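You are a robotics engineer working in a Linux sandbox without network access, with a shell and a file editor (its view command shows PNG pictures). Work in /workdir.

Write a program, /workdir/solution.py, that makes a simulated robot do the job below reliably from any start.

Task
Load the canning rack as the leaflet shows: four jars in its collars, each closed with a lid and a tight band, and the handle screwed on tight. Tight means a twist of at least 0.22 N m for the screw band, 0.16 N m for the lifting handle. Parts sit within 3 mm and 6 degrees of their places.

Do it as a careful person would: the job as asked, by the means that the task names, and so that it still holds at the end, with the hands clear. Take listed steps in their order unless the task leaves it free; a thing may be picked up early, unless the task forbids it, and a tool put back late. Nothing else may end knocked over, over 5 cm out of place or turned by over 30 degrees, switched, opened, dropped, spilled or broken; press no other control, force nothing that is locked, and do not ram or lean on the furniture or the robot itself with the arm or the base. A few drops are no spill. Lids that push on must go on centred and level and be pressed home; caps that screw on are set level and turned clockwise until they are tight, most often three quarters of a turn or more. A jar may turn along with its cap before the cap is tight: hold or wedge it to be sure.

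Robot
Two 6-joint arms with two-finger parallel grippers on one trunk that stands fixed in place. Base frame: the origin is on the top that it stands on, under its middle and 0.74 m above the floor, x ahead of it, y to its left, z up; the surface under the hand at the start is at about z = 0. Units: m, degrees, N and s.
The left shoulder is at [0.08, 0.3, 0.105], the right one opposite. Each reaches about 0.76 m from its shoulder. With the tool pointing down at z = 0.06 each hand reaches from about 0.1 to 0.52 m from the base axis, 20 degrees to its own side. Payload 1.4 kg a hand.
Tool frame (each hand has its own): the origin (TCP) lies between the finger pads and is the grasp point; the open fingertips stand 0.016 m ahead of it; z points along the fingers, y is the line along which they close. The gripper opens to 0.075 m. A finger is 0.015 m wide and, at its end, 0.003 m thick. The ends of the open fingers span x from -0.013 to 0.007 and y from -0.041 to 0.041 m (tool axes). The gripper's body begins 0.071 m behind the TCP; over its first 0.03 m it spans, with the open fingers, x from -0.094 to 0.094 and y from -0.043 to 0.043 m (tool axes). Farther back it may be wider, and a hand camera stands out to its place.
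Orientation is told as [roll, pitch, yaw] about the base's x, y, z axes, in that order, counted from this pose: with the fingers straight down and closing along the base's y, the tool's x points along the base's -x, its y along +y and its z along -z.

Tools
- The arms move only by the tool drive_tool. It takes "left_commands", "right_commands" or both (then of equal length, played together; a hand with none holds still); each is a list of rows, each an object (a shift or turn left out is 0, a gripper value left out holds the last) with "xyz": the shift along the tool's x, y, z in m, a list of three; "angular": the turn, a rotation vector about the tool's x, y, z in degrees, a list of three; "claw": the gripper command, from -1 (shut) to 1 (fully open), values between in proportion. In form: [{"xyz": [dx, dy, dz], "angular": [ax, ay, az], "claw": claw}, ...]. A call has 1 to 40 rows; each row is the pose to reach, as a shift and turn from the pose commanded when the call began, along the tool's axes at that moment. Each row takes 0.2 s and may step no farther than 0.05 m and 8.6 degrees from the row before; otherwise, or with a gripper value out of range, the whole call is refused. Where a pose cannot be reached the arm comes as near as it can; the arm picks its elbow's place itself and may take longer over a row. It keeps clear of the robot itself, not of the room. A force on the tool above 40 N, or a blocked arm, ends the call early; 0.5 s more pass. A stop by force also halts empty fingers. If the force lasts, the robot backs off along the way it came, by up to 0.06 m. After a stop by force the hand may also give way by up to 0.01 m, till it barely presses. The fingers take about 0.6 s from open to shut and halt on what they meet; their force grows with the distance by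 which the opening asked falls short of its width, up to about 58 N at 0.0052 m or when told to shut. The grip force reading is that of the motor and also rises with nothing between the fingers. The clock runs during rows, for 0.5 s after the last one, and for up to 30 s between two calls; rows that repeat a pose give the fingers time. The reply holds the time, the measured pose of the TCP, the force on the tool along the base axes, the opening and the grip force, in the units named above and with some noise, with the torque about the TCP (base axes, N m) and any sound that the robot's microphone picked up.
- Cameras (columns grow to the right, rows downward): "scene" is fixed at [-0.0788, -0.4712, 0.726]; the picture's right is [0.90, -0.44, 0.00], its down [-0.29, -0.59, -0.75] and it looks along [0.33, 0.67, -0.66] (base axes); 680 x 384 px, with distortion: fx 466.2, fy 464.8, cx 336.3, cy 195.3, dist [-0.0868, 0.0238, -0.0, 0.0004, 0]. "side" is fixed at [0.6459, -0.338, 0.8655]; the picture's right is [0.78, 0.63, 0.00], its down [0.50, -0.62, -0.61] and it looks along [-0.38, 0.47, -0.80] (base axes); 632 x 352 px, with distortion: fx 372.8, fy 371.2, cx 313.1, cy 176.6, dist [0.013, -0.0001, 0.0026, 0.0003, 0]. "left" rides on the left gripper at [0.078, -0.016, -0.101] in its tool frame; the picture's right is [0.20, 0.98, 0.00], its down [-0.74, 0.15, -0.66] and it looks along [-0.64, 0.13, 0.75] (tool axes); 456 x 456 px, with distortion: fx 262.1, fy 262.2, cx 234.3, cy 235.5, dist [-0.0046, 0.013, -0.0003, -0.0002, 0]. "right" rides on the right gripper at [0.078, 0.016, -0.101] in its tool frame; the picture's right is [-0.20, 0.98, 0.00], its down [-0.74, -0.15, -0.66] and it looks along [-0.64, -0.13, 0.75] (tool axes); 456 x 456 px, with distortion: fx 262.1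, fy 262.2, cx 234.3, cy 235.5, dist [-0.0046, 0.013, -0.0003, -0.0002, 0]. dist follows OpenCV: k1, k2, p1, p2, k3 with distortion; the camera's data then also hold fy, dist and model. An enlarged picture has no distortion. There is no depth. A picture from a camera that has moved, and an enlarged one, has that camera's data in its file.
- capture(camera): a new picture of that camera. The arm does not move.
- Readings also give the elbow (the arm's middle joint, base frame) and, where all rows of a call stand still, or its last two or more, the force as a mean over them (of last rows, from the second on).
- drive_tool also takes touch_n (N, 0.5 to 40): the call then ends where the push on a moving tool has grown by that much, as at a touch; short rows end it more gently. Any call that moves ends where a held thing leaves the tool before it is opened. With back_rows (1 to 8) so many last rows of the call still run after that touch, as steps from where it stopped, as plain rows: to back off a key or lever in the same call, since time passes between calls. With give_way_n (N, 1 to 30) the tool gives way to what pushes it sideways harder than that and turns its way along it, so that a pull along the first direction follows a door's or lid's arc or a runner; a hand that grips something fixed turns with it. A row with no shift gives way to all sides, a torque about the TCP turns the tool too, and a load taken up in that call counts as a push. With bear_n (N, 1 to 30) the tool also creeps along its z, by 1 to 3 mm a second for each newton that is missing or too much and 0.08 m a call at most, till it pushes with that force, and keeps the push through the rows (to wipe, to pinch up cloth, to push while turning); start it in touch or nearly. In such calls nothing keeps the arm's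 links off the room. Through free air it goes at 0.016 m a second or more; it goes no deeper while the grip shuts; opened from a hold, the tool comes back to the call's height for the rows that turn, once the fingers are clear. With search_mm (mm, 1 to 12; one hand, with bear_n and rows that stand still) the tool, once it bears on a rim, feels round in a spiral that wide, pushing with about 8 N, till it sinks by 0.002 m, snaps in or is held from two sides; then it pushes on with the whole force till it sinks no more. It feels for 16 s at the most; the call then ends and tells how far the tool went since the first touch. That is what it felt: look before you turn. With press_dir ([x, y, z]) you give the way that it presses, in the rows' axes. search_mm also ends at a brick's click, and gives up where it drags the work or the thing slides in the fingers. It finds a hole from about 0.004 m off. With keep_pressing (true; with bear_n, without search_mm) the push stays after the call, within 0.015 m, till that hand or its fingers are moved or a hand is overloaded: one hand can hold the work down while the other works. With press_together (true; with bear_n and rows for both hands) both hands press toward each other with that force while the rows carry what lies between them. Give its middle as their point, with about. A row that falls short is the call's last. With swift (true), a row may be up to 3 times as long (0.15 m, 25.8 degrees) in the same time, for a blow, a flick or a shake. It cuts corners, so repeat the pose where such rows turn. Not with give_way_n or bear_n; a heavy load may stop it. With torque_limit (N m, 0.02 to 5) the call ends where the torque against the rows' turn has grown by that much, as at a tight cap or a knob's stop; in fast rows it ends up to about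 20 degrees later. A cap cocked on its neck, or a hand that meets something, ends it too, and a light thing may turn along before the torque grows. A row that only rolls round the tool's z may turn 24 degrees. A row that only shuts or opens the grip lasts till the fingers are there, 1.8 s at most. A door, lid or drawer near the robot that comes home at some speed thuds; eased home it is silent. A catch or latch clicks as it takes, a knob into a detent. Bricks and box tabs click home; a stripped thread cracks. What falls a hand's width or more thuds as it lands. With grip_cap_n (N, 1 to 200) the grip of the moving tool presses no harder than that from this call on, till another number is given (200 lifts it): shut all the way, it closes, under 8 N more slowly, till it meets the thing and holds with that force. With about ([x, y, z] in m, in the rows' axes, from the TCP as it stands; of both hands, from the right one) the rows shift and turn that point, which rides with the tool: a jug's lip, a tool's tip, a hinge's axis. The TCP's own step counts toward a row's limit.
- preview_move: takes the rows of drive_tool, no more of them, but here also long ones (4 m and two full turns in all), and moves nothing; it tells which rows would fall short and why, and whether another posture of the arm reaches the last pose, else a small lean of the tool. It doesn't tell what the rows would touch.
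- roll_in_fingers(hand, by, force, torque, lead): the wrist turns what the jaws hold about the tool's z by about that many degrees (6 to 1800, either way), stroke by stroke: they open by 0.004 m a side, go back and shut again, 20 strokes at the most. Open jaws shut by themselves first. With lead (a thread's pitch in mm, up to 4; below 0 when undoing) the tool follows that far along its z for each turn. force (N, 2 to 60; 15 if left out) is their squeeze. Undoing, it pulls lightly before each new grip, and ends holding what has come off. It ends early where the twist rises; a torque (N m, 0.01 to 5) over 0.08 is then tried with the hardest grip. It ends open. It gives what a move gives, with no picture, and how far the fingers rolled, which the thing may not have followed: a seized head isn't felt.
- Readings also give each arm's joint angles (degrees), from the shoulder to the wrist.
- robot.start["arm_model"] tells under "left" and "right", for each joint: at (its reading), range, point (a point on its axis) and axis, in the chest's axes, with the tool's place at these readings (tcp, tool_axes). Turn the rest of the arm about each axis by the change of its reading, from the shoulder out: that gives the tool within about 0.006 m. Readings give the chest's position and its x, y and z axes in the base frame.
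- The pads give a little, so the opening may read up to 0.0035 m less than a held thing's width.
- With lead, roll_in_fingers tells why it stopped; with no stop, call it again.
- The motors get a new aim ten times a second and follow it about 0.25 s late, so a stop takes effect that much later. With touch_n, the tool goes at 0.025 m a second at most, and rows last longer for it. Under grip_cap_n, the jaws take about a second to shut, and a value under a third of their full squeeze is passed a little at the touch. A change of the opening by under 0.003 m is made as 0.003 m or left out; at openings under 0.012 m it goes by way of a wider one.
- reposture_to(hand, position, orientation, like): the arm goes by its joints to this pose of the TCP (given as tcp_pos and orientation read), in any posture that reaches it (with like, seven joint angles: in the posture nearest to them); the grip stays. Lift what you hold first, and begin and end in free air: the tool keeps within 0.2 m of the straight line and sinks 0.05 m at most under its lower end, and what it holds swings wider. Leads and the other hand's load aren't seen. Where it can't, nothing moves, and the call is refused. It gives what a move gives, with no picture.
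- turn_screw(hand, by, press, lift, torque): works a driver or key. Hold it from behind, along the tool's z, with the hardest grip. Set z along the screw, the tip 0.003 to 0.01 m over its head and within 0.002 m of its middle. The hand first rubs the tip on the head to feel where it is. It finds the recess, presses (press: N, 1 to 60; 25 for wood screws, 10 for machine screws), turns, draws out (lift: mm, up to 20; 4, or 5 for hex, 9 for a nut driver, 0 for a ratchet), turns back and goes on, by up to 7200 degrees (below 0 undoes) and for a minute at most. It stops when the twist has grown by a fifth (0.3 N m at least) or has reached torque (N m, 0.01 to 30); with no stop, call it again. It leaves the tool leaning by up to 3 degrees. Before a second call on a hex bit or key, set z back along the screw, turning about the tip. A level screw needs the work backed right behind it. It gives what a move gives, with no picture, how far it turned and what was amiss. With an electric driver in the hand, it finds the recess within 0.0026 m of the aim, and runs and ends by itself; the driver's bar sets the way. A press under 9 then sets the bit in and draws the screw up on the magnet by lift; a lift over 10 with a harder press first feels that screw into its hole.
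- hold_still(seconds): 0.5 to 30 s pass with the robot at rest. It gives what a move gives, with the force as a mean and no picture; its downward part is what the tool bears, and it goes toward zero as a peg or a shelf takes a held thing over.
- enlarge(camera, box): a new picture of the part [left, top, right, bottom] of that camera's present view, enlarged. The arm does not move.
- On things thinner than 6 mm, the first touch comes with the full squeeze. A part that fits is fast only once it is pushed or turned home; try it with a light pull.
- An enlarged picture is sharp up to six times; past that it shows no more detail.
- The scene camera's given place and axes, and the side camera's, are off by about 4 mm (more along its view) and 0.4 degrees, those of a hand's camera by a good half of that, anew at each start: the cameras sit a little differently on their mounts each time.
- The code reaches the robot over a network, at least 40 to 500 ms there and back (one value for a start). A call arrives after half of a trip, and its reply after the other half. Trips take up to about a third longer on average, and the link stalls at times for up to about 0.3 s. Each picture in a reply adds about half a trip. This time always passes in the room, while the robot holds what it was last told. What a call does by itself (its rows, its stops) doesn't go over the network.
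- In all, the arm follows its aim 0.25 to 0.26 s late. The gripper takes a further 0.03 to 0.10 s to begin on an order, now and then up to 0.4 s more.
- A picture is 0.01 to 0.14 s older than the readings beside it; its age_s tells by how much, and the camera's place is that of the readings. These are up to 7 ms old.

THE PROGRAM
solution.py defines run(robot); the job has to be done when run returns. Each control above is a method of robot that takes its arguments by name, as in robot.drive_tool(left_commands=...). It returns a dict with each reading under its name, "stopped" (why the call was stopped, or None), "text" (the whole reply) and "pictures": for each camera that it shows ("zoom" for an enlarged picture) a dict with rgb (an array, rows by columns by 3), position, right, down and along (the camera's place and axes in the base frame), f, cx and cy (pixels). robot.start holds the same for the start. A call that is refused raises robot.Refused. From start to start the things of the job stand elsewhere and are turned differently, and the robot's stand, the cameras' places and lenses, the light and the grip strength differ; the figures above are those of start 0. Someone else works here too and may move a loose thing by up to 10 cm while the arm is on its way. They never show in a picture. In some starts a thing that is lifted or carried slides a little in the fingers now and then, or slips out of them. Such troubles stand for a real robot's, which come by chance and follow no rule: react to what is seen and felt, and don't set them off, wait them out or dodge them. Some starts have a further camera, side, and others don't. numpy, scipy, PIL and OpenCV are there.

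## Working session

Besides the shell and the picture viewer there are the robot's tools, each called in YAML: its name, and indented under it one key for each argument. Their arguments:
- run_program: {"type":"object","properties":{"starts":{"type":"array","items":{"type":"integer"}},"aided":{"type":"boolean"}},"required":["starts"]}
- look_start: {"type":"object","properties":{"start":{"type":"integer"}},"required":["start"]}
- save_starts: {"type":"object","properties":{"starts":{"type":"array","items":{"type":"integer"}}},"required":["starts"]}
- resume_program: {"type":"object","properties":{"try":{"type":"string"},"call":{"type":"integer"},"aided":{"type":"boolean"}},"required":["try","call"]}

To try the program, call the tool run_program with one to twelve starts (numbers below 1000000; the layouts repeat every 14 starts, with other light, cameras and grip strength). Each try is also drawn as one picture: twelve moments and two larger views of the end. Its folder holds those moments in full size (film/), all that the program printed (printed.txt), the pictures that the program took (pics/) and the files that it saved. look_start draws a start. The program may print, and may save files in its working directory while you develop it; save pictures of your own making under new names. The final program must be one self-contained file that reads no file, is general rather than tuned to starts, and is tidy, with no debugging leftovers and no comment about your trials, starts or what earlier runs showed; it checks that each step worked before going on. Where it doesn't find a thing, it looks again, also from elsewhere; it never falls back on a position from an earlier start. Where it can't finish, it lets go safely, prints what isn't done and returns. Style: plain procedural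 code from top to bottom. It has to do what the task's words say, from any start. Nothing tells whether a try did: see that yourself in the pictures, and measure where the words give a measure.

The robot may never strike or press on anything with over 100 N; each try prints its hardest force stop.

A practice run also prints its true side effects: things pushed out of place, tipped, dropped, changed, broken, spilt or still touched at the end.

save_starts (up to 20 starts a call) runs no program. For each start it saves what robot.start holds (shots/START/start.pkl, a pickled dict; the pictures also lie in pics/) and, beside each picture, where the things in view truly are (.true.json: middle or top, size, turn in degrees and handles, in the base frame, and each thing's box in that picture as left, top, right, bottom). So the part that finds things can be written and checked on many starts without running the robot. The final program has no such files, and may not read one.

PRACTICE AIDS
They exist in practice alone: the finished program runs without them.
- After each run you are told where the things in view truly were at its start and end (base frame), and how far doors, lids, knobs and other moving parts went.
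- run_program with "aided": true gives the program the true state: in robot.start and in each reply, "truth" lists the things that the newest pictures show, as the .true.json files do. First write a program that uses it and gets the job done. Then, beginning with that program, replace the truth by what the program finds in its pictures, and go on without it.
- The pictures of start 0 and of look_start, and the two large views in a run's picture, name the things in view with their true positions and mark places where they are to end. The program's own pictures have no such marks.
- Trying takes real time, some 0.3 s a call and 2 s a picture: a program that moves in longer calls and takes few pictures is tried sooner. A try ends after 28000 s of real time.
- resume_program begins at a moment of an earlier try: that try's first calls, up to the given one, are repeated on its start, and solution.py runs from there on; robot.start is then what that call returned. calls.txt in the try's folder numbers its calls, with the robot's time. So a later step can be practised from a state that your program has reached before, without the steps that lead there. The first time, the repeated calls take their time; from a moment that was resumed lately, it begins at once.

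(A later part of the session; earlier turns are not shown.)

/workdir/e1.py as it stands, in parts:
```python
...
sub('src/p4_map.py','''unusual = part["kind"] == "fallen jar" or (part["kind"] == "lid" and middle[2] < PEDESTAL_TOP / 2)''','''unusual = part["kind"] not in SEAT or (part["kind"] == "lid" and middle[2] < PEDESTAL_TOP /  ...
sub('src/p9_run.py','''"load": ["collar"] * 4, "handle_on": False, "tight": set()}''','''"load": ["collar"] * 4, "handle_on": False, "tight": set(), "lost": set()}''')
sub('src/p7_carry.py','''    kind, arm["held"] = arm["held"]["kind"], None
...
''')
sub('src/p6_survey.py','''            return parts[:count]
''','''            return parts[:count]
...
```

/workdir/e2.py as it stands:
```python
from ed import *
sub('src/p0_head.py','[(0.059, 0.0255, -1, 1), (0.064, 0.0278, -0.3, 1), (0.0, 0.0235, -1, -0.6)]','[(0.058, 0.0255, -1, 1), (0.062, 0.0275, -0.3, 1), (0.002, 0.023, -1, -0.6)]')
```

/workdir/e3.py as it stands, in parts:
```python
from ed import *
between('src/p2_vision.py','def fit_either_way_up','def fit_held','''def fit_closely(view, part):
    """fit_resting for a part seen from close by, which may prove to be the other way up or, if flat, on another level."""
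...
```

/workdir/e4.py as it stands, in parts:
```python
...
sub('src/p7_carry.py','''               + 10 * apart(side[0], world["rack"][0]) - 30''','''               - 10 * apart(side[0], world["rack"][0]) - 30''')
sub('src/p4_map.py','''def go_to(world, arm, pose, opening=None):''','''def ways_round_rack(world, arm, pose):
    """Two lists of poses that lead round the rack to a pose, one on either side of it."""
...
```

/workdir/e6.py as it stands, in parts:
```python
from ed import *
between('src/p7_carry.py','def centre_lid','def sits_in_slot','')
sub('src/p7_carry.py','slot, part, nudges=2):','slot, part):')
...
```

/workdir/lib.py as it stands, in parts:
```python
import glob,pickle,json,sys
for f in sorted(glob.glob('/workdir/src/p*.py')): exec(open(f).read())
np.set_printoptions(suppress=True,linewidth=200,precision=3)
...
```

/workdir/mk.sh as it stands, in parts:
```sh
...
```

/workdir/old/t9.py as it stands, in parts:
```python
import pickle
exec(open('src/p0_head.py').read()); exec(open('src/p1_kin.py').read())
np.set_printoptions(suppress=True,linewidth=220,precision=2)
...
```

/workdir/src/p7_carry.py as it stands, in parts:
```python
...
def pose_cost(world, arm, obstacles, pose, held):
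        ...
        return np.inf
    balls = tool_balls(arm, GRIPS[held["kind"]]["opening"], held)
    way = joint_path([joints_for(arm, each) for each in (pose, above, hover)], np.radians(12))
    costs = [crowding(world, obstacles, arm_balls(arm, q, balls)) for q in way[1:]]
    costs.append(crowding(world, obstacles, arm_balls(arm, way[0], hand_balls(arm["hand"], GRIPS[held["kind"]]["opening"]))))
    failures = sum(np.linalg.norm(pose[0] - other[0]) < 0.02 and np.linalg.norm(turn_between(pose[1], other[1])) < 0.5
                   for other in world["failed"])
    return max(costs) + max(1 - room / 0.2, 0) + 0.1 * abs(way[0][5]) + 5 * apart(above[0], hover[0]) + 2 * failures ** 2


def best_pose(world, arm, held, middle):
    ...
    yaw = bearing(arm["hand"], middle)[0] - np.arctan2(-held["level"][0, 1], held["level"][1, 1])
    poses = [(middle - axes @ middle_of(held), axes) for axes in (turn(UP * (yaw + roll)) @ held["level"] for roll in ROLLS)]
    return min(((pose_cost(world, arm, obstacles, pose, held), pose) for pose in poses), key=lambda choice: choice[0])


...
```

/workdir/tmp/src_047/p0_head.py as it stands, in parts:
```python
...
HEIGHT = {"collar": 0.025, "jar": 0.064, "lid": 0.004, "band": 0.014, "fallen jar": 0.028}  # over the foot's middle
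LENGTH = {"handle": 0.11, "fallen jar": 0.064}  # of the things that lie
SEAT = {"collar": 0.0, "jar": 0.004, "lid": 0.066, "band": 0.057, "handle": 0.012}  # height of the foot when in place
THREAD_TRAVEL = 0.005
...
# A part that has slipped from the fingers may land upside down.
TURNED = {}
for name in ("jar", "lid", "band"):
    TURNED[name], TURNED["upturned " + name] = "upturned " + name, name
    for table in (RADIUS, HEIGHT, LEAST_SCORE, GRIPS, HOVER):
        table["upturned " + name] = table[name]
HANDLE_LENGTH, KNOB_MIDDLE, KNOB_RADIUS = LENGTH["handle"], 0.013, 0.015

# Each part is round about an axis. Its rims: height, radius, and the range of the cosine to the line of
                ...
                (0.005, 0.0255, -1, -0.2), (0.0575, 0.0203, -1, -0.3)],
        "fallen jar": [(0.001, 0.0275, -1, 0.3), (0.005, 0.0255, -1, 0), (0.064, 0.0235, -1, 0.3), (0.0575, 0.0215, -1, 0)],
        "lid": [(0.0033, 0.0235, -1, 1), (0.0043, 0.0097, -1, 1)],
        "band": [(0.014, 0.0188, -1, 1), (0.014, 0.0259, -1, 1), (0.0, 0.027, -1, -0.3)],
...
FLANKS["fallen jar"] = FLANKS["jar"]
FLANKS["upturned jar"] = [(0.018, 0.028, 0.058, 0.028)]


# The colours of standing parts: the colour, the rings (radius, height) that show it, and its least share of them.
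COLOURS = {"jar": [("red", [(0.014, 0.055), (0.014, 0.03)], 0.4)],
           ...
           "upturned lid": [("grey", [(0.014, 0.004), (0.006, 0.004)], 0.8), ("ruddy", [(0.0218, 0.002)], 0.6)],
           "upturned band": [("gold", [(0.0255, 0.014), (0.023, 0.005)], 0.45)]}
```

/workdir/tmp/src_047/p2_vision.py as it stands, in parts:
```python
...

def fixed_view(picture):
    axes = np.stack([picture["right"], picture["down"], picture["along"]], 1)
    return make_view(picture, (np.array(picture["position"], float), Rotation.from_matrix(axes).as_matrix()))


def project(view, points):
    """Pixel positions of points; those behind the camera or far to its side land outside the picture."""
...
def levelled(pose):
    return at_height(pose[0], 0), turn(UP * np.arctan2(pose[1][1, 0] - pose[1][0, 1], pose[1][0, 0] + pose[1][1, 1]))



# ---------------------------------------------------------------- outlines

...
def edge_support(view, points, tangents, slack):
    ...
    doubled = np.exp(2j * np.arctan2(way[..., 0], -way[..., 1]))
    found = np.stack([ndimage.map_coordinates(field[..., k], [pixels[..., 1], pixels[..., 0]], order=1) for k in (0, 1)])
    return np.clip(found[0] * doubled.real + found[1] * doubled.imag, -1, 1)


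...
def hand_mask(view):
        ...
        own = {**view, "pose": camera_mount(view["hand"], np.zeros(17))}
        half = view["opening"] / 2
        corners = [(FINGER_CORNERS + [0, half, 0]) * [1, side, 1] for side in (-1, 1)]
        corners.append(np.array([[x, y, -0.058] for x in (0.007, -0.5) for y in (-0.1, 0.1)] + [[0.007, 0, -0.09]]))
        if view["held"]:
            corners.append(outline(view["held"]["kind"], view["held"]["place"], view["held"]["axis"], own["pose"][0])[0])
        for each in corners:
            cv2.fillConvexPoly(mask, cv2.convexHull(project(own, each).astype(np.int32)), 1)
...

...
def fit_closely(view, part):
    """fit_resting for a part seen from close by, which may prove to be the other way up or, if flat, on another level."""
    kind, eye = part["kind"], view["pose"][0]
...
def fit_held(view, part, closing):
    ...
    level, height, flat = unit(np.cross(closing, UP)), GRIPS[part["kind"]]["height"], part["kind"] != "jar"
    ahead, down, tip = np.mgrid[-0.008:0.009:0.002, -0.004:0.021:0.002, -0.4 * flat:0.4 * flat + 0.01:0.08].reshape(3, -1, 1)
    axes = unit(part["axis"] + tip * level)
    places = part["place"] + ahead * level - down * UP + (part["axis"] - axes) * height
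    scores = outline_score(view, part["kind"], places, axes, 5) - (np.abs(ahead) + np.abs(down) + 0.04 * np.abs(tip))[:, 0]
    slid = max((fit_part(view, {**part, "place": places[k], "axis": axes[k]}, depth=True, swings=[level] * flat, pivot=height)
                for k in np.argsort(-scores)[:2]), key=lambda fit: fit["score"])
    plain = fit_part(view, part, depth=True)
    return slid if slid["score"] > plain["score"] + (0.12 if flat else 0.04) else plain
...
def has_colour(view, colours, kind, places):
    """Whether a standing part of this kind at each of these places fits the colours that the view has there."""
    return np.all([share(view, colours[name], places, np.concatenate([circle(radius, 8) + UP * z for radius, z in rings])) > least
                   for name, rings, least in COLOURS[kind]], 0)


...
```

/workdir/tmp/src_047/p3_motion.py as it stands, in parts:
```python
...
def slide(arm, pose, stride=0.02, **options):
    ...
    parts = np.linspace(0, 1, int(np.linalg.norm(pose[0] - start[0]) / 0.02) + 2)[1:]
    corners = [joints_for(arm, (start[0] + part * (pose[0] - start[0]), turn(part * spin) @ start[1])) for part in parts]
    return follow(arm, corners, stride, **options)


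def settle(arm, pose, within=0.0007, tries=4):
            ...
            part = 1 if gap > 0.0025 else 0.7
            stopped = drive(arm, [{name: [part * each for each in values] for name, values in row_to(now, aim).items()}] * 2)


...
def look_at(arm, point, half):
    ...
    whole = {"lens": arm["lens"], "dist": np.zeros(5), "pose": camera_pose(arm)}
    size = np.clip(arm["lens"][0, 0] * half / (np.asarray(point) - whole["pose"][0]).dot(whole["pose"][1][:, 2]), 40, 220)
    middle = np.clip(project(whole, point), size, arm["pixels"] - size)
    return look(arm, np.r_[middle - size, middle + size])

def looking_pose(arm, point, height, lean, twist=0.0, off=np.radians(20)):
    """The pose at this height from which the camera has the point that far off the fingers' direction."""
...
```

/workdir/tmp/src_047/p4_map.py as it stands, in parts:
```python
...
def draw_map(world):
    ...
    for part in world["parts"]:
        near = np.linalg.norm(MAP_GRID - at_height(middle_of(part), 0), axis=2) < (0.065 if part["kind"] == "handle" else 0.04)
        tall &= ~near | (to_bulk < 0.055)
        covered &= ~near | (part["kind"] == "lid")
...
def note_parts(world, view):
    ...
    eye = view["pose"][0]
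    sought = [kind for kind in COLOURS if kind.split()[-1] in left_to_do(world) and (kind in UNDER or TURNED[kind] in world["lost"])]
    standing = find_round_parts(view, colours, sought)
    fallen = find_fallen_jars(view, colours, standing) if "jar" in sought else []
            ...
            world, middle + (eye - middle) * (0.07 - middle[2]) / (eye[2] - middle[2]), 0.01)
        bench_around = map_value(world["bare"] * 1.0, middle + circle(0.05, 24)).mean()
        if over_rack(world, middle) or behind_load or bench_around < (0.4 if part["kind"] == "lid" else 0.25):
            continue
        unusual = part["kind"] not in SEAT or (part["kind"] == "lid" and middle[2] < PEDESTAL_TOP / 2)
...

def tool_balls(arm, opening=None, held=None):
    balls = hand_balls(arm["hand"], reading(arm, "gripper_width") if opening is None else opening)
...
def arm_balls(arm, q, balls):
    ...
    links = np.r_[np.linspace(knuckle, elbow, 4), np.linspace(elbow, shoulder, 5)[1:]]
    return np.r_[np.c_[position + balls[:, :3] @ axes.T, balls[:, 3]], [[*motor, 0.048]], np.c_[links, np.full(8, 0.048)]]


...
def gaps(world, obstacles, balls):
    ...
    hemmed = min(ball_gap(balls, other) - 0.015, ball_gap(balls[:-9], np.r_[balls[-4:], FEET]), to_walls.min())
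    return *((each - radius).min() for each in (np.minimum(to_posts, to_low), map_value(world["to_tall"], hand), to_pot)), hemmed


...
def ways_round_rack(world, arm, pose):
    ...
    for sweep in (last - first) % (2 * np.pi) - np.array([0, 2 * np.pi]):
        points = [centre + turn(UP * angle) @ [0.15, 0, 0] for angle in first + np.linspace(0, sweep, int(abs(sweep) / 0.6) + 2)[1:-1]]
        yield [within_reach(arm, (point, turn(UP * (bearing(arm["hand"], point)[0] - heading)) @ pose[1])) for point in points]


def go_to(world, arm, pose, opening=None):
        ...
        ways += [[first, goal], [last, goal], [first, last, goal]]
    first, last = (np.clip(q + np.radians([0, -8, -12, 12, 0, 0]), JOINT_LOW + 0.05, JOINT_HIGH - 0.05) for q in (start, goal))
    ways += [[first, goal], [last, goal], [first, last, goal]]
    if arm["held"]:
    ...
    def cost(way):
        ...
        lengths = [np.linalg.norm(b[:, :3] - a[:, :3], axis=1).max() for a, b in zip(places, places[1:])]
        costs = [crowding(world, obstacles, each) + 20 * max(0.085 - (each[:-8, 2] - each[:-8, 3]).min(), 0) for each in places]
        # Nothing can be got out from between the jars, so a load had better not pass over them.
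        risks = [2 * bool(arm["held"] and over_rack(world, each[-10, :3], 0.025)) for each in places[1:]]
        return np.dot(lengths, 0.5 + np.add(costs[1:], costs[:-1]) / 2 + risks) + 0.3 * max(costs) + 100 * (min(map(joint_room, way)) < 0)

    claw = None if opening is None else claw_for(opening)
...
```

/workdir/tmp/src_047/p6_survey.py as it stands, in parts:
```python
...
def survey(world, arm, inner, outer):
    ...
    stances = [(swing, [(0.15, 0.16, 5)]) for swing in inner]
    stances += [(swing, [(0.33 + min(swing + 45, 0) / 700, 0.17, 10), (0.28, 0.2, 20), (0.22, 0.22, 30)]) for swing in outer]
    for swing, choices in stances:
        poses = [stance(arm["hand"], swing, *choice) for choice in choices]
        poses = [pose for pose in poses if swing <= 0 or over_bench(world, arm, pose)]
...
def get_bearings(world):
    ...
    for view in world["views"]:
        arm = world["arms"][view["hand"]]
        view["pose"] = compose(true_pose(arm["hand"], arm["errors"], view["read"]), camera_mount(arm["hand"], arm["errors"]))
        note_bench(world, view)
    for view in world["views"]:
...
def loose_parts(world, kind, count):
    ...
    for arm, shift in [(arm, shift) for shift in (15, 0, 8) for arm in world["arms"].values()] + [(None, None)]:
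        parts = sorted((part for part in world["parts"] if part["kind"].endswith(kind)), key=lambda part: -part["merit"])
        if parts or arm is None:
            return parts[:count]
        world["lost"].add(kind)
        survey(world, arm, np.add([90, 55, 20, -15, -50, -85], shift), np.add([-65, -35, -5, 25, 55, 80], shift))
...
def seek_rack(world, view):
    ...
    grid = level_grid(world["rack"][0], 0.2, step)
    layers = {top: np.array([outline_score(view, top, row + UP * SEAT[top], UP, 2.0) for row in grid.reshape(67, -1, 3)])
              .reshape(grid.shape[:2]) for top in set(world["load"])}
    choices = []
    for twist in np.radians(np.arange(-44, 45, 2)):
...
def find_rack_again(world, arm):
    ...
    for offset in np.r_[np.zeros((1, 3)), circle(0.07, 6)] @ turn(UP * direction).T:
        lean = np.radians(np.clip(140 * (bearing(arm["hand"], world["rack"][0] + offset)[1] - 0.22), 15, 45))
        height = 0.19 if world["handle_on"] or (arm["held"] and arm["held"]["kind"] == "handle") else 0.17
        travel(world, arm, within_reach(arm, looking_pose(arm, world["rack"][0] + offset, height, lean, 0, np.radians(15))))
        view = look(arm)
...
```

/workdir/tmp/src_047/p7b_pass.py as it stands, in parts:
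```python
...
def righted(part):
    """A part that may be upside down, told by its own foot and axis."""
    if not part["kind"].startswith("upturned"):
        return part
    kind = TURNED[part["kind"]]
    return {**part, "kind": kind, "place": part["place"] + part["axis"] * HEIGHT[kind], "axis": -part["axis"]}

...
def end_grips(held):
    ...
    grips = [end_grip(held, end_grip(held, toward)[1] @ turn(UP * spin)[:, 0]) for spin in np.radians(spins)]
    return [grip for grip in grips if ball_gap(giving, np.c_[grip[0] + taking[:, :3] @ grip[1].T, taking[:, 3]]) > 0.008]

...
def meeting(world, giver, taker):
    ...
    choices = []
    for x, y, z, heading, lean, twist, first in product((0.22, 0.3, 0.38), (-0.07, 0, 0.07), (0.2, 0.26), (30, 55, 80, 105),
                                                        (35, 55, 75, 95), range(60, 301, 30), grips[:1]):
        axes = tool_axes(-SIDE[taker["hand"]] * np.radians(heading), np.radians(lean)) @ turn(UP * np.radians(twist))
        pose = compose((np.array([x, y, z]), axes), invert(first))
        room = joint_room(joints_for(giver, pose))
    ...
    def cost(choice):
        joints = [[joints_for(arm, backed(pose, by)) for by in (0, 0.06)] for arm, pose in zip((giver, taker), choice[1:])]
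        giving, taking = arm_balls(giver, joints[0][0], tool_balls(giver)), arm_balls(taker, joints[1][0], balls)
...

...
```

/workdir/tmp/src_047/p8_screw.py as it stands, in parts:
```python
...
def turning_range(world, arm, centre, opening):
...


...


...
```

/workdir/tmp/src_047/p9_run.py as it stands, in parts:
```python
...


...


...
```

```bash
cd /workdir; cat > tidy1.py <<'E'
from ed import sub
f='src/p0_head.py'
sub(f,'''LENGTH = {"handle": 0.11, "fallen jar": 0.064}  # of the things that lie
''','''HANDLE_LENGTH, KNOB_MIDDLE, KNOB_RADIUS = 0.11, 0.013, 0.015
LENGTH = {"handle": HANDLE_LENGTH, "fallen jar": HEIGHT["jar"]}  # of the things that lie
''')
sub(f,'''TURNED = {}
for name in ("jar", "lid", "band"):
    TURNED[name], TURNED["upturned " + name] = "upturned " + name, name
    for table in (RADIUS, HEIGHT, LEAST_SCORE, GRIPS, HOVER):
        table["upturned " + name] = table[name]
HANDLE_LENGTH, KNOB_MIDDLE, KNOB_RADIUS = LENGTH["handle"], 0.013, 0.015
''','''UPTURNED = {"upturned jar": "jar", "upturned lid": "lid", "upturned band": "band"}
TURNED = {**UPTURNED, **{plain: upturned for upturned, plain in UPTURNED.items()}}
for table in (RADIUS, HEIGHT, LEAST_SCORE, GRIPS, HOVER):
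    table.update({upturned: table[plain] for upturned, plain in UPTURNED.items()})
''')
sub(f,'''(0.064, 0.0235, -1, 0.3), (0.0575, 0.0215, -1, 0)],''','''(0.064, 0.0235, -1, 0.3),
                       (0.0575, 0.0215, -1, 0)],''')
sub(f,'''0.058, 0.028)]


# The colours''','''0.058, 0.028)]

# The colours''')
sub(f,'''           "upturned band": [("gold", [(0.0255, 0.014), (0.023, 0.005)], 0.45)]}
''','''           "upturned band": [("gold", [(0.0255, 0.014), (0.023, 0.005)], 0.45)]}

''')
f='src/p1_kin.py'
open('/workdir/'+f,'a').write('\n')
f='src/p2_vision.py'
sub(f,'''def fixed_view(picture):
    axes = np.stack([picture["right"], picture["down"], picture["along"]], 1)
    return make_view(picture, (np.array(picture["position"], float), Rotation.from_matrix(axes).as_matrix()))


''','')
sub(f,'''pose[1][1, 1]))



# ---''','''pose[1][1, 1]))


# ---''')
sub(f,'''    found = np.stack([ndimage.map_coordinates(field[..., k], [pixels[..., 1], pixels[..., 0]], order=1) for k in (0, 1)])
''','''    found = [ndimage.map_coordinates(field[..., k], [pixels[..., 1], pixels[..., 0]], order=1) for k in (0, 1)]
''')
sub(f,'''        half = view["opening"] / 2
''','''        half, held = view["opening"] / 2, view["held"]
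''')
sub(f,'''        if view["held"]:
            corners.append(outline(view["held"]["kind"], view["held"]["place"], view["held"]["axis"], own["pose"][0])[0])
''','''        if held:
            corners.append(outline(held["kind"], held["place"], held["axis"], own["pose"][0])[0])
''')
sub(f,'''"""fit_resting for a part seen from close by, which may prove to be the other way up or, if flat, on another level."""''',
 '''"""fit_resting for a part close by, which may prove to be the other way up or, if flat, on another level."""''')
sub(f,'''    ahead, down, tip = np.mgrid[-0.008:0.009:0.002, -0.004:0.021:0.002, -0.4 * flat:0.4 * flat + 0.01:0.08].reshape(3, -1, 1)
''','''    most = 0.4 * flat
    ahead, down, tip = np.mgrid[-0.008:0.009:0.002, -0.004:0.021:0.002, -most:most + 0.01:0.08].reshape(3, -1, 1)
''')
sub(f,'''    scores = outline_score(view, part["kind"], places, axes, 5) - (np.abs(ahead) + np.abs(down) + 0.04 * np.abs(tip))[:, 0]
    slid = max((fit_part(view, {**part, "place": places[k], "axis": axes[k]}, depth=True, swings=[level] * flat, pivot=height)
                for k in np.argsort(-scores)[:2]), key=lambda fit: fit["score"])
''','''    moved = (np.abs(ahead) + np.abs(down) + 0.04 * np.abs(tip))[:, 0]
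    scores = outline_score(view, part["kind"], places, axes, 5) - moved
    guesses = [{**part, "place": places[k], "axis": axes[k]} for k in np.argsort(-scores)[:2]]
    slid = max((fit_part(view, guess, depth=True, swings=[level] * flat, pivot=height) for guess in guesses),
               key=lambda fit: fit["score"])
''')
sub(f,'''    return np.all([share(view, colours[name], places, np.concatenate([circle(radius, 8) + UP * z for radius, z in rings])) > least
                   for name, rings, least in COLOURS[kind]], 0)
''','''    fitting = []
    for name, rings, least in COLOURS[kind]:
        offsets = np.concatenate([circle(radius, 8) + UP * z for radius, z in rings])
        fitting.append(share(view, colours[name], places, offsets) > least)
    return np.all(fitting, 0)
''')
open('/workdir/'+f,'a').write('\n')
f='src/p3_motion.py'
sub(f,'''    corners = [joints_for(arm, (start[0] + part * (pose[0] - start[0]), turn(part * spin) @ start[1])) for part in parts]
    return follow(arm, corners, stride, **options)
''','''    poses = [(start[0] + part * (pose[0] - start[0]), turn(part * spin) @ start[1]) for part in parts]
    return follow(arm, [joints_for(arm, each) for each in poses], stride, **options)
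''')
sub(f,'''            stopped = drive(arm, [{name: [part * each for each in values] for name, values in row_to(now, aim).items()}] * 2)
''','''            row = {name: [part * each for each in values] for name, values in row_to(now, aim).items()}
            stopped = drive(arm, [row] * 2)
''')
sub(f,'''    size = np.clip(arm["lens"][0, 0] * half / (np.asarray(point) - whole["pose"][0]).dot(whole["pose"][1][:, 2]), 40, 220)
''','''    depth = (np.asarray(point) - whole["pose"][0]) @ whole["pose"][1][:, 2]
    size = np.clip(arm["lens"][0, 0] * half / depth, 40, 220)
''')
f='src/p4_map.py'
sub(f,'''        near = np.linalg.norm(MAP_GRID - at_height(middle_of(part), 0), axis=2) < (0.065 if part["kind"] == "handle" else 0.04)
''','''        extent = 0.065 if part["kind"] == "handle" else 0.04
        near = np.linalg.norm(MAP_GRID - at_height(middle_of(part), 0), axis=2) < extent
''')
sub(f,'''    sought = [kind for kind in COLOURS if kind.split()[-1] in left_to_do(world) and (kind in UNDER or TURNED[kind] in world["lost"])]
''','''    sought = [kind for kind in COLOURS if UPTURNED.get(kind, kind) in left_to_do(world)
              and (kind not in UPTURNED or UPTURNED[kind] in world["lost"])]
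''')
sub(f,'''        bench_around = map_value(world["bare"] * 1.0, middle + circle(0.05, 24)).mean()
        if over_rack(world, middle) or behind_load or bench_around < (0.4 if part["kind"] == "lid" else 0.25):
''','''        in_rack = over_rack(world, middle) or (
            part["kind"] != "handle" and min(apart(middle, collar) for collar in collar_places(world["rack"])) < 0.05)
        bench_around = map_value(world["bare"] * 1.0, middle + circle(0.05, 24)).mean()
        if in_rack or behind_load or bench_around < (0.4 if part["kind"] == "lid" else 0.25):
''')
sub(f,'''    return np.r_[np.c_[position + balls[:, :3] @ axes.T, balls[:, 3]], [[*motor, 0.048]], np.c_[links, np.full(8, 0.048)]]
''','''    return np.r_[moved_balls((position, axes), balls), [[*motor, 0.048]], np.c_[links, np.full(8, 0.048)]]
''')
sub(f,'''def tool_balls(arm, opening=None, held=None):''','''def moved_balls(pose, balls):
    return np.c_[pose[0] + balls[:, :3] @ pose[1].T, balls[:, 3]]


def lowest_point(balls):
    """The height of the lowest point of the hand, the wrist and the load, from what arm_balls gives."""
    return (balls[:-8, 2] - balls[:-8, 3]).min()


def tool_balls(arm, opening=None, held=None):''')
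sub(f,'''    return *((each - radius).min() for each in (np.minimum(to_posts, to_low), map_value(world["to_tall"], hand), to_pot)), hemmed
''','''    to_near, to_tall = np.minimum(to_posts, to_low), map_value(world["to_tall"], hand)
    return (to_near - radius).min(), (to_tall - radius).min(), (to_pot - radius).min(), hemmed
''')
sub(f,'''        points = [centre + turn(UP * angle) @ [0.15, 0, 0] for angle in first + np.linspace(0, sweep, int(abs(sweep) / 0.6) + 2)[1:-1]]
        yield [within_reach(arm, (point, turn(UP * (bearing(arm["hand"], point)[0] - heading)) @ pose[1])) for point in points]
''','''        way = []
        for angle in first + np.linspace(0, sweep, int(abs(sweep) / 0.6) + 2)[1:-1]:
            point = centre + turn(UP * angle) @ [0.15, 0, 0]
            way.append(within_reach(arm, (point, turn(UP * (bearing(arm["hand"], point)[0] - heading)) @ pose[1])))
        yield way
''')
sub(f,'''    first, last = (np.clip(q + np.radians([0, -8, -12, 12, 0, 0]), JOINT_LOW + 0.05, JOINT_HIGH - 0.05) for q in (start, goal))
''','''    lift = np.radians([0, -8, -12, 12, 0, 0])
    first, last = (np.clip(q + lift, JOINT_LOW + 0.05, JOINT_HIGH - 0.05) for q in (start, goal))
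''')
sub(f,'''20 * max(0.085 - (each[:-8, 2] - each[:-8, 3]).min(), 0) for each in places]''','''20 * max(0.085 - lowest_point(each), 0) for each in places]''')
sub(f,'''        return np.dot(lengths, 0.5 + np.add(costs[1:], costs[:-1]) / 2 + risks) + 0.3 * max(costs) + 100 * (min(map(joint_room, way)) < 0)
''','''        out_of_reach = min(map(joint_room, way)) < 0
        return np.dot(lengths, 0.5 + np.add(costs[1:], costs[:-1]) / 2 + risks) + 0.3 * max(costs) + 100 * out_of_reach
''')
f='src/p6_survey.py'
sub(f,'''    stances += [(swing, [(0.33 + min(swing + 45, 0) / 700, 0.17, 10), (0.28, 0.2, 20), (0.22, 0.22, 30)]) for swing in outer]
''','''    stances += [(swing, [(0.33 + min(swing + 45, 0) / 700, 0.17, 10), (0.28, 0.2, 20), (0.22, 0.22, 30)])
                for swing in outer]
''')
sub(f,'''        arm = world["arms"][view["hand"]]
        view["pose"] = compose(true_pose(arm["hand"], arm["errors"], view["read"]), camera_mount(arm["hand"], arm["errors"]))
''','''        hand, errors = view["hand"], world["arms"][view["hand"]]["errors"]
        view["pose"] = compose(true_pose(hand, errors, view["read"]), camera_mount(hand, errors))
''')
sub(f,'''        parts = sorted((part for part in world["parts"] if part["kind"].endswith(kind)), key=lambda part: -part["merit"])
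        if parts or arm is None:
            return parts[:count]
''','''        parts = [part for part in world["parts"] if part["kind"].endswith(kind)]
        if parts or arm is None:
            return sorted(parts, key=lambda part: -part["merit"])[:count]
''')
sub(f,'''    layers = {top: np.array([outline_score(view, top, row + UP * SEAT[top], UP, 2.0) for row in grid.reshape(67, -1, 3)])
              .reshape(grid.shape[:2]) for top in set(world["load"])}
''','''    layers = {}
    for top in set(world["load"]):
        strips = [outline_score(view, top, strip + UP * SEAT[top], UP, 2.0) for strip in np.array_split(grid, 67)]
        layers[top] = np.concatenate(strips)
''')
sub(f,'''        lean = np.radians(np.clip(140 * (bearing(arm["hand"], world["rack"][0] + offset)[1] - 0.22), 15, 45))
''','''        point = world["rack"][0] + offset
        lean = np.radians(np.clip(140 * (bearing(arm["hand"], point)[1] - 0.22), 15, 45))
''')
sub(f,'''looking_pose(arm, world["rack"][0] + offset, height,''','''looking_pose(arm, point, height,''')
f='src/p7_carry.py'
sub(f,'''    balls = tool_balls(arm, GRIPS[held["kind"]]["opening"], held)
''','''    opening = GRIPS[held["kind"]]["opening"]
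    balls = tool_balls(arm, opening, held)
''')
sub(f,'''hand_balls(arm["hand"], GRIPS[held["kind"]]["opening"]))))''','''hand_balls(arm["hand"], opening))))''')
sub(f,'''    return max(costs) + max(1 - room / 0.2, 0) + 0.1 * abs(way[0][5]) + 5 * apart(above[0], hover[0]) + 2 * failures ** 2
''','''    strain = max(1 - room / 0.2, 0) + 0.1 * abs(way[0][5]) + 5 * apart(above[0], hover[0])
    return max(costs) + strain + 2 * failures ** 2
''')
sub(f,'''    poses = [(middle - axes @ middle_of(held), axes) for axes in (turn(UP * (yaw + roll)) @ held["level"] for roll in ROLLS)]
''','''    rolled = [turn(UP * (yaw + roll)) @ held["level"] for roll in ROLLS]
    poses = [(middle - axes @ middle_of(held), axes) for axes in rolled]
''')
f='src/p7b_pass.py'
sub(f,'''    if not part["kind"].startswith("upturned"):
        return part
    kind = TURNED[part["kind"]]
''','''    if part["kind"] not in UPTURNED:
        return part
    kind = UPTURNED[part["kind"]]
''')
sub(f,'''ball_gap(giving, np.c_[grip[0] + taking[:, :3] @ grip[1].T, taking[:, 3]]) > 0.008]''','''ball_gap(giving, moved_balls(grip, taking)) > 0.008]''')
sub(f,'''    for x, y, z, heading, lean, twist, first in product((0.22, 0.3, 0.38), (-0.07, 0, 0.07), (0.2, 0.26), (30, 55, 80, 105),
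                                                        (35, 55, 75, 95), range(60, 301, 30), grips[:1]):
''','''    places = product((0.22, 0.3, 0.38), (-0.07, 0, 0.07), (0.2, 0.26))
    attitudes = product((30, 55, 80, 105), (35, 55, 75, 95), range(60, 301, 30))
    for place, (heading, lean, twist), first in product(places, attitudes, grips[:1]):
''')
sub(f,'''compose((np.array([x, y, z]), axes), invert(first))''','''compose((np.array(place), axes), invert(first))''')
sub(f,'''        joints = [[joints_for(arm, backed(pose, by)) for by in (0, 0.06)] for arm, pose in zip((giver, taker), choice[1:])]
        giving, taking = arm_balls(giver, joints[0][0], tool_balls(giver)), arm_balls(taker, joints[1][0], balls)
        links = min(ball_gap(giving[-9:], taking), ball_gap(giving, taking[-9:]))
        lowest = min((each[:-8, 2] - each[:-8, 3]).min() for each in (giving, taking))
        return (crowding(world, obstacles[0], giving) + crowding(world, obstacles[1], taking) + 100 * max(0.03 - links, 0)
                + 100 * max(0.1 - lowest, 0) + 10 * max(0.4 - min(map(joint_room, joints[0] + joints[1])), 0))
''','''        joints = [joints_for(arm, backed(pose, by)) for by in (0, 0.06) for arm, pose in zip((giver, taker), choice[1:])]
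        giving, taking = arm_balls(giver, joints[0], tool_balls(giver)), arm_balls(taker, joints[1], balls)
        links = min(ball_gap(giving[-9:], taking), ball_gap(giving, taking[-9:]))
        lowest = min(lowest_point(giving), lowest_point(taking))
        return (crowding(world, obstacles[0], giving) + crowding(world, obstacles[1], taking)
                + 100 * max(0.03 - links, 0) + 100 * max(0.1 - lowest, 0)
                + 10 * max(0.4 - min(map(joint_room, joints)), 0))
''')
sub(f,'''        joints = [joints_for(arm, backed(pose, by)) for by in (0, 0.06) for arm, pose in zip((giver, taker), choice[1:])]
''','''        joints = [joints_for(arm, backed(pose, by))
                  for by in (0, 0.06) for arm, pose in zip((giver, taker), choice[1:])]
''')
f='src/p8_screw.py'
sub(f,'''        settle(arm, (part["place"] + UP * (thread["height"] + 0.002 - 0.6 * np.clip(height, 0, THREAD_TRAVEL)), tool_axes(first)))
''','''        over_foot = thread["height"] + 0.002 - 0.6 * np.clip(height, 0, THREAD_TRAVEL)
        settle(arm, (part["place"] + UP * over_foot, tool_axes(first)))
''')
sub(f,'''                tight = bool(turn_about(arm, part["place"], max(last, first - np.radians(80)), 2.5, bear_n=12, torque_limit=0.28))
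''','''                end = max(last, first - np.radians(80))
                tight = bool(turn_about(arm, part["place"], end, 2.5, bear_n=12, torque_limit=0.28))
''')
sub(f,'''    along = unit(handle["axis"] * [1, 1, 0])
''','''    along = unit(handle["axis"] * [1, 1, 0])
    heading = np.arctan2(along[1], along[0])
''')
sub(f,'''tool_axes(np.arctan2(along[1], along[0]) + np.radians(way), np.radians(lean))''','''tool_axes(heading + np.radians(way), np.radians(lean))''')
sub(f,'''    leaning = [turn(lean * np.array([np.sin(direction), -np.cos(direction), 0])) @ axes for lean in np.radians(np.arange(0, 31, 2))]
    return next((pose for pose in ((point - each @ arm["held"]["place"], each) for each in leaning) if reaches(arm, pose, 0.05)), None)
''','''    for lean in np.radians(np.arange(0, 31, 2)):
        leaning = turn(lean * np.array([np.sin(direction), -np.cos(direction), 0])) @ axes
        pose = point - leaning @ arm["held"]["place"], leaning
        if reaches(arm, pose, 0.05):
            return pose
    return None
''')
sub(f,'''    for yaw in yaws:
        way = [with_socket_at(arm, at_height(stud, z), yaw) for z in (0.088, 0.075, 0.06, 0.045, 0.03, SEAT["handle"] + THREAD_TRAVEL)]
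''','''    heights = 0.088, 0.075, 0.06, 0.045, 0.03, SEAT["handle"] + THREAD_TRAVEL
    for yaw in yaws:
        way = [with_socket_at(arm, at_height(stud, z), yaw) for z in heights]
''')
sub(f,'''    return tcp_pose(arm)[0][2] < pose[0][2] + 0.004 and scores.max() > 0.25 and apart(places[scores.argmax()], seat) < 0.0018
''','''    centred = scores.max() > 0.25 and apart(places[scores.argmax()], seat) < 0.0018
    return centred and tcp_pose(arm)[0][2] < pose[0][2] + 0.004
''')
sub(f,'''    plans = []
    for taker in world["arms"].values():
        first, last = turning_range(world, taker, at_height(world["rack"][0], SEAT["handle"] + 0.104), thread["opening"])
''','''    knob = at_height(world["rack"][0], SEAT["handle"] + 0.104)
    plans = []
    for taker in world["arms"].values():
        first, last = turning_range(world, taker, knob, thread["opening"])
''')
f='src/p9_run.py'
sub(f,'''            "bare": nothing > 0, "to_tall": nothing, "to_low": nothing, "to_pot": nothing, "walls": (-1, 1), "failed": [],
            "load": ["collar"] * 4, "handle_on": False, "tight": set(), "lost": set()}
''','''            "bare": nothing > 0, "to_tall": nothing, "to_low": nothing, "to_pot": nothing, "walls": (-1, 1),
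            "failed": [], "load": ["collar"] * 4, "handle_on": False, "tight": set(), "lost": set()}
''')
sub(f,'''    stack = ["collar", "jar", "lid", "band"]
    missing = [kind for kind in stack for top in world["load"] if stack.index(top) < stack.index(kind) and kind != "band"]
    return missing + ["band"] * len({0, 1, 2, 3} - world["tight"]) + ["handle"] * ("handle" not in world["tight"])
''','''    jars = world["load"].count("collar")
    lids = jars + world["load"].count("jar")
    bands = len({0, 1, 2, 3} - world["tight"])
    return ["jar"] * jars + ["lid"] * lids + ["band"] * bands + ["handle"] * ("handle" not in world["tight"])
''')
sub(f,'''    troubles = (RuntimeError, robot.Refused)
''','''    troubles = (RuntimeError, ValueError, cv2.error, robot.Refused)
''')
E
python3 tidy1.py && ./mk.sh && awk 'length>120{print NR": "length}' solution.py; python3 - <<'E'
import re
s=open('/workdir/solution.py').read()
for m in re.finditer(r'(\n*)# -{20,} (.*)\n(\n*)',s): print(len(m[1]),len(m[3]),m[2])
print(len(re.findall(r'\n{4,}',s)), repr(s[-30:]))
E
sed -n 25,45p lib.py; cat dev.py | head -120
```

```text
3 1 geometry and kinematics
4 1 pictures
3 1 the rack's holes
3 1 outlines
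3 1 colours and finding parts
3 1 moving and looking
3 1 what stands where
3 1 keeping clear
3 1 calibration
3 1 surveying the bench
3 1 keeping track of the rack
3 1 choosing grips
3 1 picking up and setting down
3 1 passing a part from hand to hand
3 1 screwing
3 1 the handle
3 1 the job
1 ' drawn clear, as {trouble}.")\n'
        v['pose']=compose(true_pose(h,e,v['read']),camera_mount(h,e))
        for x in v['truth']: x['c']=D['T'][0]+R@np.array(x['centre'])
        if 'aim' in v:
            c=[x for x in v['truth'] if x['name']==v['tag']]
            v['it']=min(c,key=lambda x:np.linalg.norm(np.array(x['centre'])-v['aim'])) if c else None
    return D
FILES=list(pickle.load(open('/workdir/tmp/cal.pkl','rb')))
def run_views(d,ck=None):
    """calibrated whole-picture hand views of a run"""
    from PIL import Image
    f=sorted(glob.glob(f'/workdir/runs/{d}/ckpt/*.pkl'),key=lambda f:int(f.split('/')[-1][:-4]))[0]
    w,D=pickle.load(open(f,'rb')); out=[]
    for f in sorted(glob.glob(f'/workdir/runs/{d}/pics/*_left.png')+glob.glob(f'/workdir/runs/{d}/pics/*_right.png'),key=lambda f:int(f.split('/')[-1].split('_')[0])):
        h=f.split('_')[-1][:-4]; j=json.load(open(f[:-3]+'json')); j['rgb']=np.array(Image.open(f).convert('RGB'))
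        v=fixed_view(j); read=compose(v['pose'],invert(camera_mount(h,np.zeros(17)))); e=w['arms'][h]['errors']
        v.update(pose=compose(true_pose(h,e,read),camera_mount(h,e)),hand=h,read=read,opening=0.075,held=None,name=d+':'+f.split('/')[-1][:-4]); out.append(v)
    return w,D,out
def fit_views(kind,dirs,held=None):
    out=[]
    for d in dirs:
        for f in sorted(glob.glob(f'/workdir/runs/{d}/views/*_fit.pkl')):


# ================================================================ DEV ONLY
import pickle, time, os, traceback
np.set_printoptions(suppress=True,linewidth=250,precision=1)
_LOG=open('log.txt','a'); _ALL=open('all.txt','a'); D_ARMS={}
D={'calls':0,'truth':[],'T':None,'t':0,'depth':0,'n':0}
NAMES={'jar':'currant jelly jar','fallen jar':'currant jelly jar','lid':'sealing lid','band':'screw band','handle':'lifting handle','rack':'canning rack','upturned jar':'currant jelly jar','upturned lid':'sealing lid','upturned band':'screw band'}
def log(*a):
    print(f"[{D['calls']:4d} {D['t']:6.1f}]"+'  '*D['depth'],*a,file=_LOG,flush=True)
def mm(p): return np.round(np.asarray(p,float)*1000,1)
class Spy:
    def __init__(s,robot): s.r=robot; s.start=robot.start; s.Refused=robot.Refused
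    def __getattr__(s,n):
        f=getattr(s.r,n)
        def g(**k):
            D['calls']+=1
            if D['t']>D.get('limit',3000): raise KeyboardInterrupt('too long')
            r=f(**k)
            if r.get('truth') and n in('capture','enlarge'): D['truth']=r['truth']
            if 'time_s' in r: D['t']=r['time_s']
            if r.get('stopped') and not ('touch_n' in k and 'changed by as much' in r['stopped']): log('   STOP',{a:b for a,b in k.items() if 'commands' not in a and a!='press_dir'},r['stopped'][:150])
            if n=='drive_tool':
                for h in HANDS:
                    if h+'_commands' in k:
                        p=tcp_pose({**D_ARMS[h],'reply':r}) if h in D_ARMS else read_pose(r,h)
                        D.setdefault('mz',[]).append(r[h+'_moment'][2]); D['mz']=D['mz'][-9:]
                        head=r['text'].split('time_s')[0].replace('\n',' ')
                        print(f"[{D['calls']:4d} {D['t']:6.1f}]",h[0],len(k[h+'_commands']),mm(k[h+'_commands'][-1].get('xyz',[0,0,0])),'->',mm(p[0]),r[h+'_orientation'],'F',r[h+'_contact_force'],'M',r[h+'_moment'],'w',r[h+'_gripper_width'],{a:b for a,b in k.items() if 'commands' not in a and a!='press_dir'},head[:400],file=_ALL,flush=True)
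            snd=[(a,b) for a,b in r.items() if 'sound' in a and b]
            if snd: log('   SOUND',snd)
            return r
        return g
def tnear(kind,p):
    c=[t for t in D['truth'] if t['name']==NAMES[kind]]
    if not c or D['T'] is None: return None
    for t in c: t['c']=D['T'][0]+D['T'][1]@np.array(t['centre'])
    return min(c,key=lambda t:np.linalg.norm(t['c']-p))
def centre_of(part):
    k=part['kind']; return part['place']+part['axis']*(LENGTH.get(k) or HEIGHT.get(k,0))/2
def desc(part):
    if part is None: return 'None'
    part={**part,'kind':{'knob':'handle','socket':'handle'}.get(part['kind'],part['kind'])}
    c=centre_of(part); t=tnear(part['kind'],c) if part['kind'] in NAMES else None
    s=f"{part['kind']}@{mm(part['place'])} sc {part.get('score',0):.2f}"
    if part['axis'][2]<0.9999: s+=f" ax {np.round(part['axis'],3).tolist()}"
    if part['kind']=='stud':
        t=tnear('rack',c); return s+(f" err {mm(c-t['c'])[:2]}" if t else '')
    if t: s+=f" err {mm(c-t['c'])} tilt {t['tilt']} yaw {t['yaw']}"
    return s
def pdesc(arm,pose):
    return f"{arm['hand'][0]} {mm(pose[0])} q {np.round(np.degrees(joints_for(arm,pose)))} lean {np.degrees(np.arccos(np.clip(-pose[1][2,2],-1,1))):.0f}"
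def status(arm,tag=''):
    log(tag,pdesc(arm,tcp_pose(arm)),'F',reading(arm,'contact_force'),'M',reading(arm,'moment'),'w',reading(arm,'gripper_width'),'g',reading(arm,'grasp_force'))
def keep(name,view,**kw):
    os.makedirs('views',exist_ok=True); D['n']+=1
    v={k:x for k,x in view.items() if k not in('edges','mask')}; v['rgb']=v['rgb'].astype(np.uint8); v.update(kw); v['truth']=D['truth']; v['T']=D['T']
    pickle.dump(v,open(f"views/{D['calls']:04d}_{name}.pkl",'wb'))
def checkpoint(world):
    w={k:v for k,v in world.items() if k not in('arms','views')}; w['views']=[]
    w['arms']={h:{k:v for k,v in a.items() if k!='robot'} for h,a in world['arms'].items()}
    for k in('to_tall','to_low'): w[k]=w[k].astype(np.float32)
    os.makedirs('ckpt',exist_ok=True); pickle.dump((w,dict(D)),open(f"ckpt/{D['calls']}.pkl",'wb')); log('CKPT',D['calls'],world['load'])
def restore(robot,f):
    w,d=pickle.load(open(f,'rb')); D.update(d); D['depth']=0
    for a in w['arms'].values(): a['robot']=robot
    D_ARMS.update(w['arms']); w.setdefault('lost',set())
    return w
def wrap_fn(name,before=None,after=None):
    if name not in globals(): return
    f=globals()[name]
    def g(*a,**k):
        if before: before(*a,**k)
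        D['depth']+=1; t0=time.process_time()
        try: r=f(*a,**k)
        finally: D['depth']-=1
        D['cpu']=time.process_time()-t0
        if after: after(r,*a,**k)
        return r
    globals()[name]=g
def after_cal(r,world):
    rk=world['rack']; log('calibrated',r,mm(rk[0]),np.degrees(np.arctan2(rk[1][1,0],rk[1][0,0])))
    t=[t for t in D['truth'] if t['name']==NAMES['rack']]
    if t and r:
        t=t[0]; R=turn(UP*wrap(4*(np.arctan2(rk[1][1,0],rk[1][0,0])-np.radians(t['yaw'])))/4)
        R=np.eye(3) if np.abs(R[1,0])<0.012 else R
        D['T']=(rk[0]-R@at_height(t['centre'],0),R); log('frame',mm(D['T'][0]),np.degrees(R[1,0]))
def after_bear(r,world):
    for p in sorted(world['parts'],key=lambda p:p['kind']): log('  part',p['kind'],mm(p['place']),round(p['merit'],2))
wrap_fn('make_arms',None,lambda r,*a:D_ARMS.update(r))
wrap_fn('calibrate',None,after_cal)
wrap_fn('fit_errors',None,lambda r,s,k,*t:log('fit',list(s),mm(r[1][0]),round(r[2],2),[mm(e[8:14]).tolist() for e in r[0].values()] if len(s)==2 else ''))
wrap_fn('feel_bench',None,lambda r,w,a:log('feel_bench',a['hand'],r and mm(tip_height(true_pose(a['hand'],a['errors'],r),OPENING))))
wrap_fn('get_bearings',None,after_bear)
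wrap_fn('next_errand',lambda w,*a:checkpoint(w),lambda r,*a:log('errand',r[0]['kind'],mm(r[0]['place']),pdesc(r[1],r[2]),'slot',r[3],f"cpu {D['cpu']:.1f}"))
wrap_fn('pick_up',None,lambda r,w,arm,*a:status(arm,f'pick_up {r}'))
wrap_fn('put_in_slot',None,lambda r,w,arm,*a:log('put_in_slot',r))
wrap_fn('stand_up',lambda w,j:(checkpoint(w),log('stand_up',desc(j))))
wrap_fn('centre_lid',lambda w,l,s:log('centre_lid',mm(l['place']-s)),lambda r,*a:status(r,'centred'))
def before_follow(arm,corners,stride=0.04,*a,**k):
    if arm['held'] and stride==0.03 and 'W' in D_ARMS:
        rk=D_ARMS['W']['rack']; log('carry',[np.round((forward(arm['hand'],q)[0]-rk[0])@rk[1]*1000)[:2].tolist() for q in [joints_now(arm)]+list(corners)])
wrap_fn('follow',before_follow)
wrap_fn('go_to',lambda w,*a:D_ARMS.update(W=w))
wrap_fn('set_aside',lambda *a:log('set_aside'))
wrap_fn('let_slip',lambda w,arm:status(arm,'let_slip'))
wrap_fn('find_rack_again',lambda *a:log('find_rack_again'),lambda r,w,a:log('rack',mm(w['rack'][0])))
wrap_fn('track_rack',None,lambda r,w,v:log('track_rack',mm(w['rack'][0]),(lambda t:mm(w['rack'][0]-t['c'])[:2] if t else '')(tnear('rack',w['rack'][0]))))
wrap_fn('track_stud',None,lambda r,w,v:(log('track_stud',r,mm(w['rack'][0]),(lambda t:mm(w['rack'][0]-t['c'])[:2] if t else '')(tnear('rack',w['rack'][0]))),keep('stud',v,rack=w['rack'])))
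wrap_fn('sits_on_stud',None,lambda r,*a:log('sits_on_stud',r,[(t['centre'],t['tilt']) for t in D['truth'] if 'lifting' in t['name'] or 'rack' in t['name']]))
wrap_fn('sits_in_slot',None,lambda r,*a:log('sits',r))
wrap_fn('measure_held',lambda arm:log('held',mm(arm['held']['place'])),lambda r,arm:log('held',mm(arm['held']['place'])))
wrap_fn('lower',lambda arm,pose,*c:log('lower to',pdesc(arm,pose)),lambda r,arm,*a:status(arm,f'left {r*1000:.1f}'))
wrap_fn('settle',None,lambda r,arm,*a,**k:r>0.0012 and log('settle left',mm(r)))
wrap_fn('screw_band',lambda w,*a:checkpoint(w))
wrap_fn('turner_for',None,lambda r,*a:log('turner',r[0]['hand'],np.degrees(r[1:])))
wrap_fn('turn_about',None,lambda r,arm,*a,**k:status(arm,'turned'))
wrap_fn('wedge_and_turn',lambda *a:D.update(mz=[]),lambda r,arm,*a:status(arm,f'wedge {r} {D["mz"][2:6]}'))
wrap_fn('feel_home',None,lambda r,arm,*a:(status(arm,f'feel_home {r*1000:.1f}'),log(arm['reply']['text'][:400].replace('\n',' | ')) if D.get('text') else 0))
wrap_fn('mount_handle',lambda w:checkpoint(w))
```

```bash
cd /workdir; python3 - <<'E'
s=open('src/p1_kin.py').read().rstrip('\n')+'\n'; open('src/p1_kin.py','w').write(s)
E
./mk.sh; python3 - <<'E'
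import re
s=open('/workdir/solution.py').read()
print([ (len(m[1]),m[2]) for m in re.finditer(r'(\n*)# -{20,} (.*)\n(\n*)',s) if len(m[1])!=3], len(re.findall(r'\n{4,}',s)))
E
cat >> lib.py <<'E'
def fixed_view(picture):
    axes = np.stack([picture["right"], picture["down"], picture["along"]], 1)
    return make_view(picture, (np.array(picture["position"], float), Rotation.from_matrix(axes).as_matrix()))
E
cat > t90.py <<'E'
import glob,pickle,copy,numpy as np,json
from PIL import Image
def load(files):
    g={}; exec(''.join(open(f).read() for f in sorted(files)),g); return g
A=load(glob.glob('tmp/src_047/p*.py')); B=load(glob.glob('src/p*.py'))
def same(a,b):
    if isinstance(a,dict): return set(a)==set(b) and all(same(a[k],b[k]) for k in a if k not in('robot','reply'))
    if isinstance(a,(list,tuple)): return len(a)==len(b) and all(same(x,y) for x,y in zip(a,b))
    if isinstance(a,(str,set)) or a is None: return a==b
    return np.allclose(a,b,atol=1e-9,equal_nan=True)
for k in A:
    if k.isupper() and k in B and not same(A[k],B[k]): print('CONST',k)
def both(name,f):
    ra,rb=f(A),f(B); print(name,same(ra,rb),end='; ',flush=True)
for d in ('047_start42','047_start49'):
    cks=sorted(glob.glob(f'runs/{d}/ckpt/*.pkl'),key=lambda f:int(f.split('/')[-1][:-4]))
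    for ck in (cks[0],cks[6],cks[-1]):
        def W(G):
            w,_=pickle.load(open(ck,'rb')); G['draw_map'](w); return w
        both('map',lambda G:[W(G)[k] for k in('to_tall','to_low','to_pot')])
        both('todo',lambda G:G['left_to_do'](W(G)))
        def errand(G):
            w=W(G); k=G['left_to_do'](w)[0]
            if k=='handle':
                h=G['loose_parts'](w,k,1)[0]; out=[]
                for arm in w['arms'].values():
                    c,p=G['shaft_grip'](w,arm,h); out+=[c,p]
                    if p is not None:
                        arm['held']=G['held_by'](p,h); m=G['meeting'](w,arm,G['other_arm'](w,arm)); out.append(m)
                        t=G['other_arm'](w,arm); part=G['moved_part'](m[0],arm['held']); arm['held']=None
                        t['held']=G['held_by'](m[1],part,'knob'); out+=[G['with_socket_at'](t,G['at_height'](w['rack'][0],z),0.3) for z in(0.02,0.09)]; t['held']=None
                return out
            s=G['open_slots'](w,k); r=G['next_errand'](w,k,G['loose_parts'](w,k,len(s)),s)
            got=[]; G['_f']=G['follow']; G['follow']=lambda arm,c,*a,**k:got.append(c); G['_h']=G['holds']; G['holds']=lambda *a:True
            r[1]['held']=G['held_by'](r[2],r[0]); G['go_to'](w,r[1],G['way_up'](r[1],r[2],k)[1]); G['follow']=G['_f']; G['holds']=G['_h']
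            return r[0],r[2],r[3],got
        both('errand',errand)
    print()
    w,_=pickle.load(open(cks[6],'rb'))
    fs=sorted(glob.glob(f'runs/{d}/pics/*_left.png')+glob.glob(f'runs/{d}/pics/*_right.png'),key=lambda f:int(f.split('/')[-1].split('_')[0]))
    for f in fs[10:80:14]:
        def V(G):
            h=f.split('_')[-1][:-4]; j=json.load(open(f[:-3]+'json')); j['rgb']=np.array(Image.open(f).convert('RGB'))
            v=A['fixed_view'](j); read=G['compose'](v['pose'],G['invert'](G['camera_mount'](h,np.zeros(17)))); e=w['arms'][h]['errors']
            v.update(pose=G['compose'](G['true_pose'](h,e,read),G['camera_mount'](h,e)),hand=h,read=read,opening=0.075,held=None); return v
        def note(G):
            x=copy.deepcopy(w); x['parts']=[]; x['load']=['collar']*4; x['lost']={'jar','lid'}; G['note_parts'](x,V(G)); r=G['seek_rack'](x,V(G)); return x['parts'],r,x['rack']
        both('note',note)
    n=0
    for f in sorted(glob.glob(f'runs/{d}/views/*_fit.pkl')):
        v=pickle.load(open(f,'rb'))
        if v['part']['kind'] in('jar','lid') and v['part']['place'][2]>0.08 and n<30:
            n+=1
            if n%8==0:
                v['rgb']=v['rgb'].astype(np.float32); both('held',lambda G:G['fit_held'](dict(v),v['part'],np.array([0,1.,0])))
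    print()
E
time python3 t90.py
```

```text
[(2, 'pictures')] 0
map True; todo True; errand True; map True; todo True; errand True; map True; todo True; Traceback (most recent call last):
  File "/workdir/t90.py", line 37, in <module>
    both('errand',errand)
    ~~~~^^^^^^^^^^^^^^^^^
  File "/workdir/t90.py", line 14, in both
    ra,rb=f(A),f(B); print(name,same(ra,rb),end='; ',flush=True)
          ~^^^
  File "/workdir/t90.py", line 25, in errand
    h=G['loose_parts'](w,k,1)[0]; out=[]
      ~~~~~~~~~~~~~~~~^^^^^^^
  File "<string>", line 1280, in loose_parts
  File "<string>", line 1233, in survey
  File "<string>", line 1213, in look_from
  File "<string>", line 1109, in travel
  File "<string>", line 1104, in park
  File "<string>", line 1081, in go_to
  File "<string>", line 723, in follow
  File "<string>", line 692, in drive
KeyError: 'robot'

real	0m27.072s
user	0m26.409s
sys	0m0.220s
```

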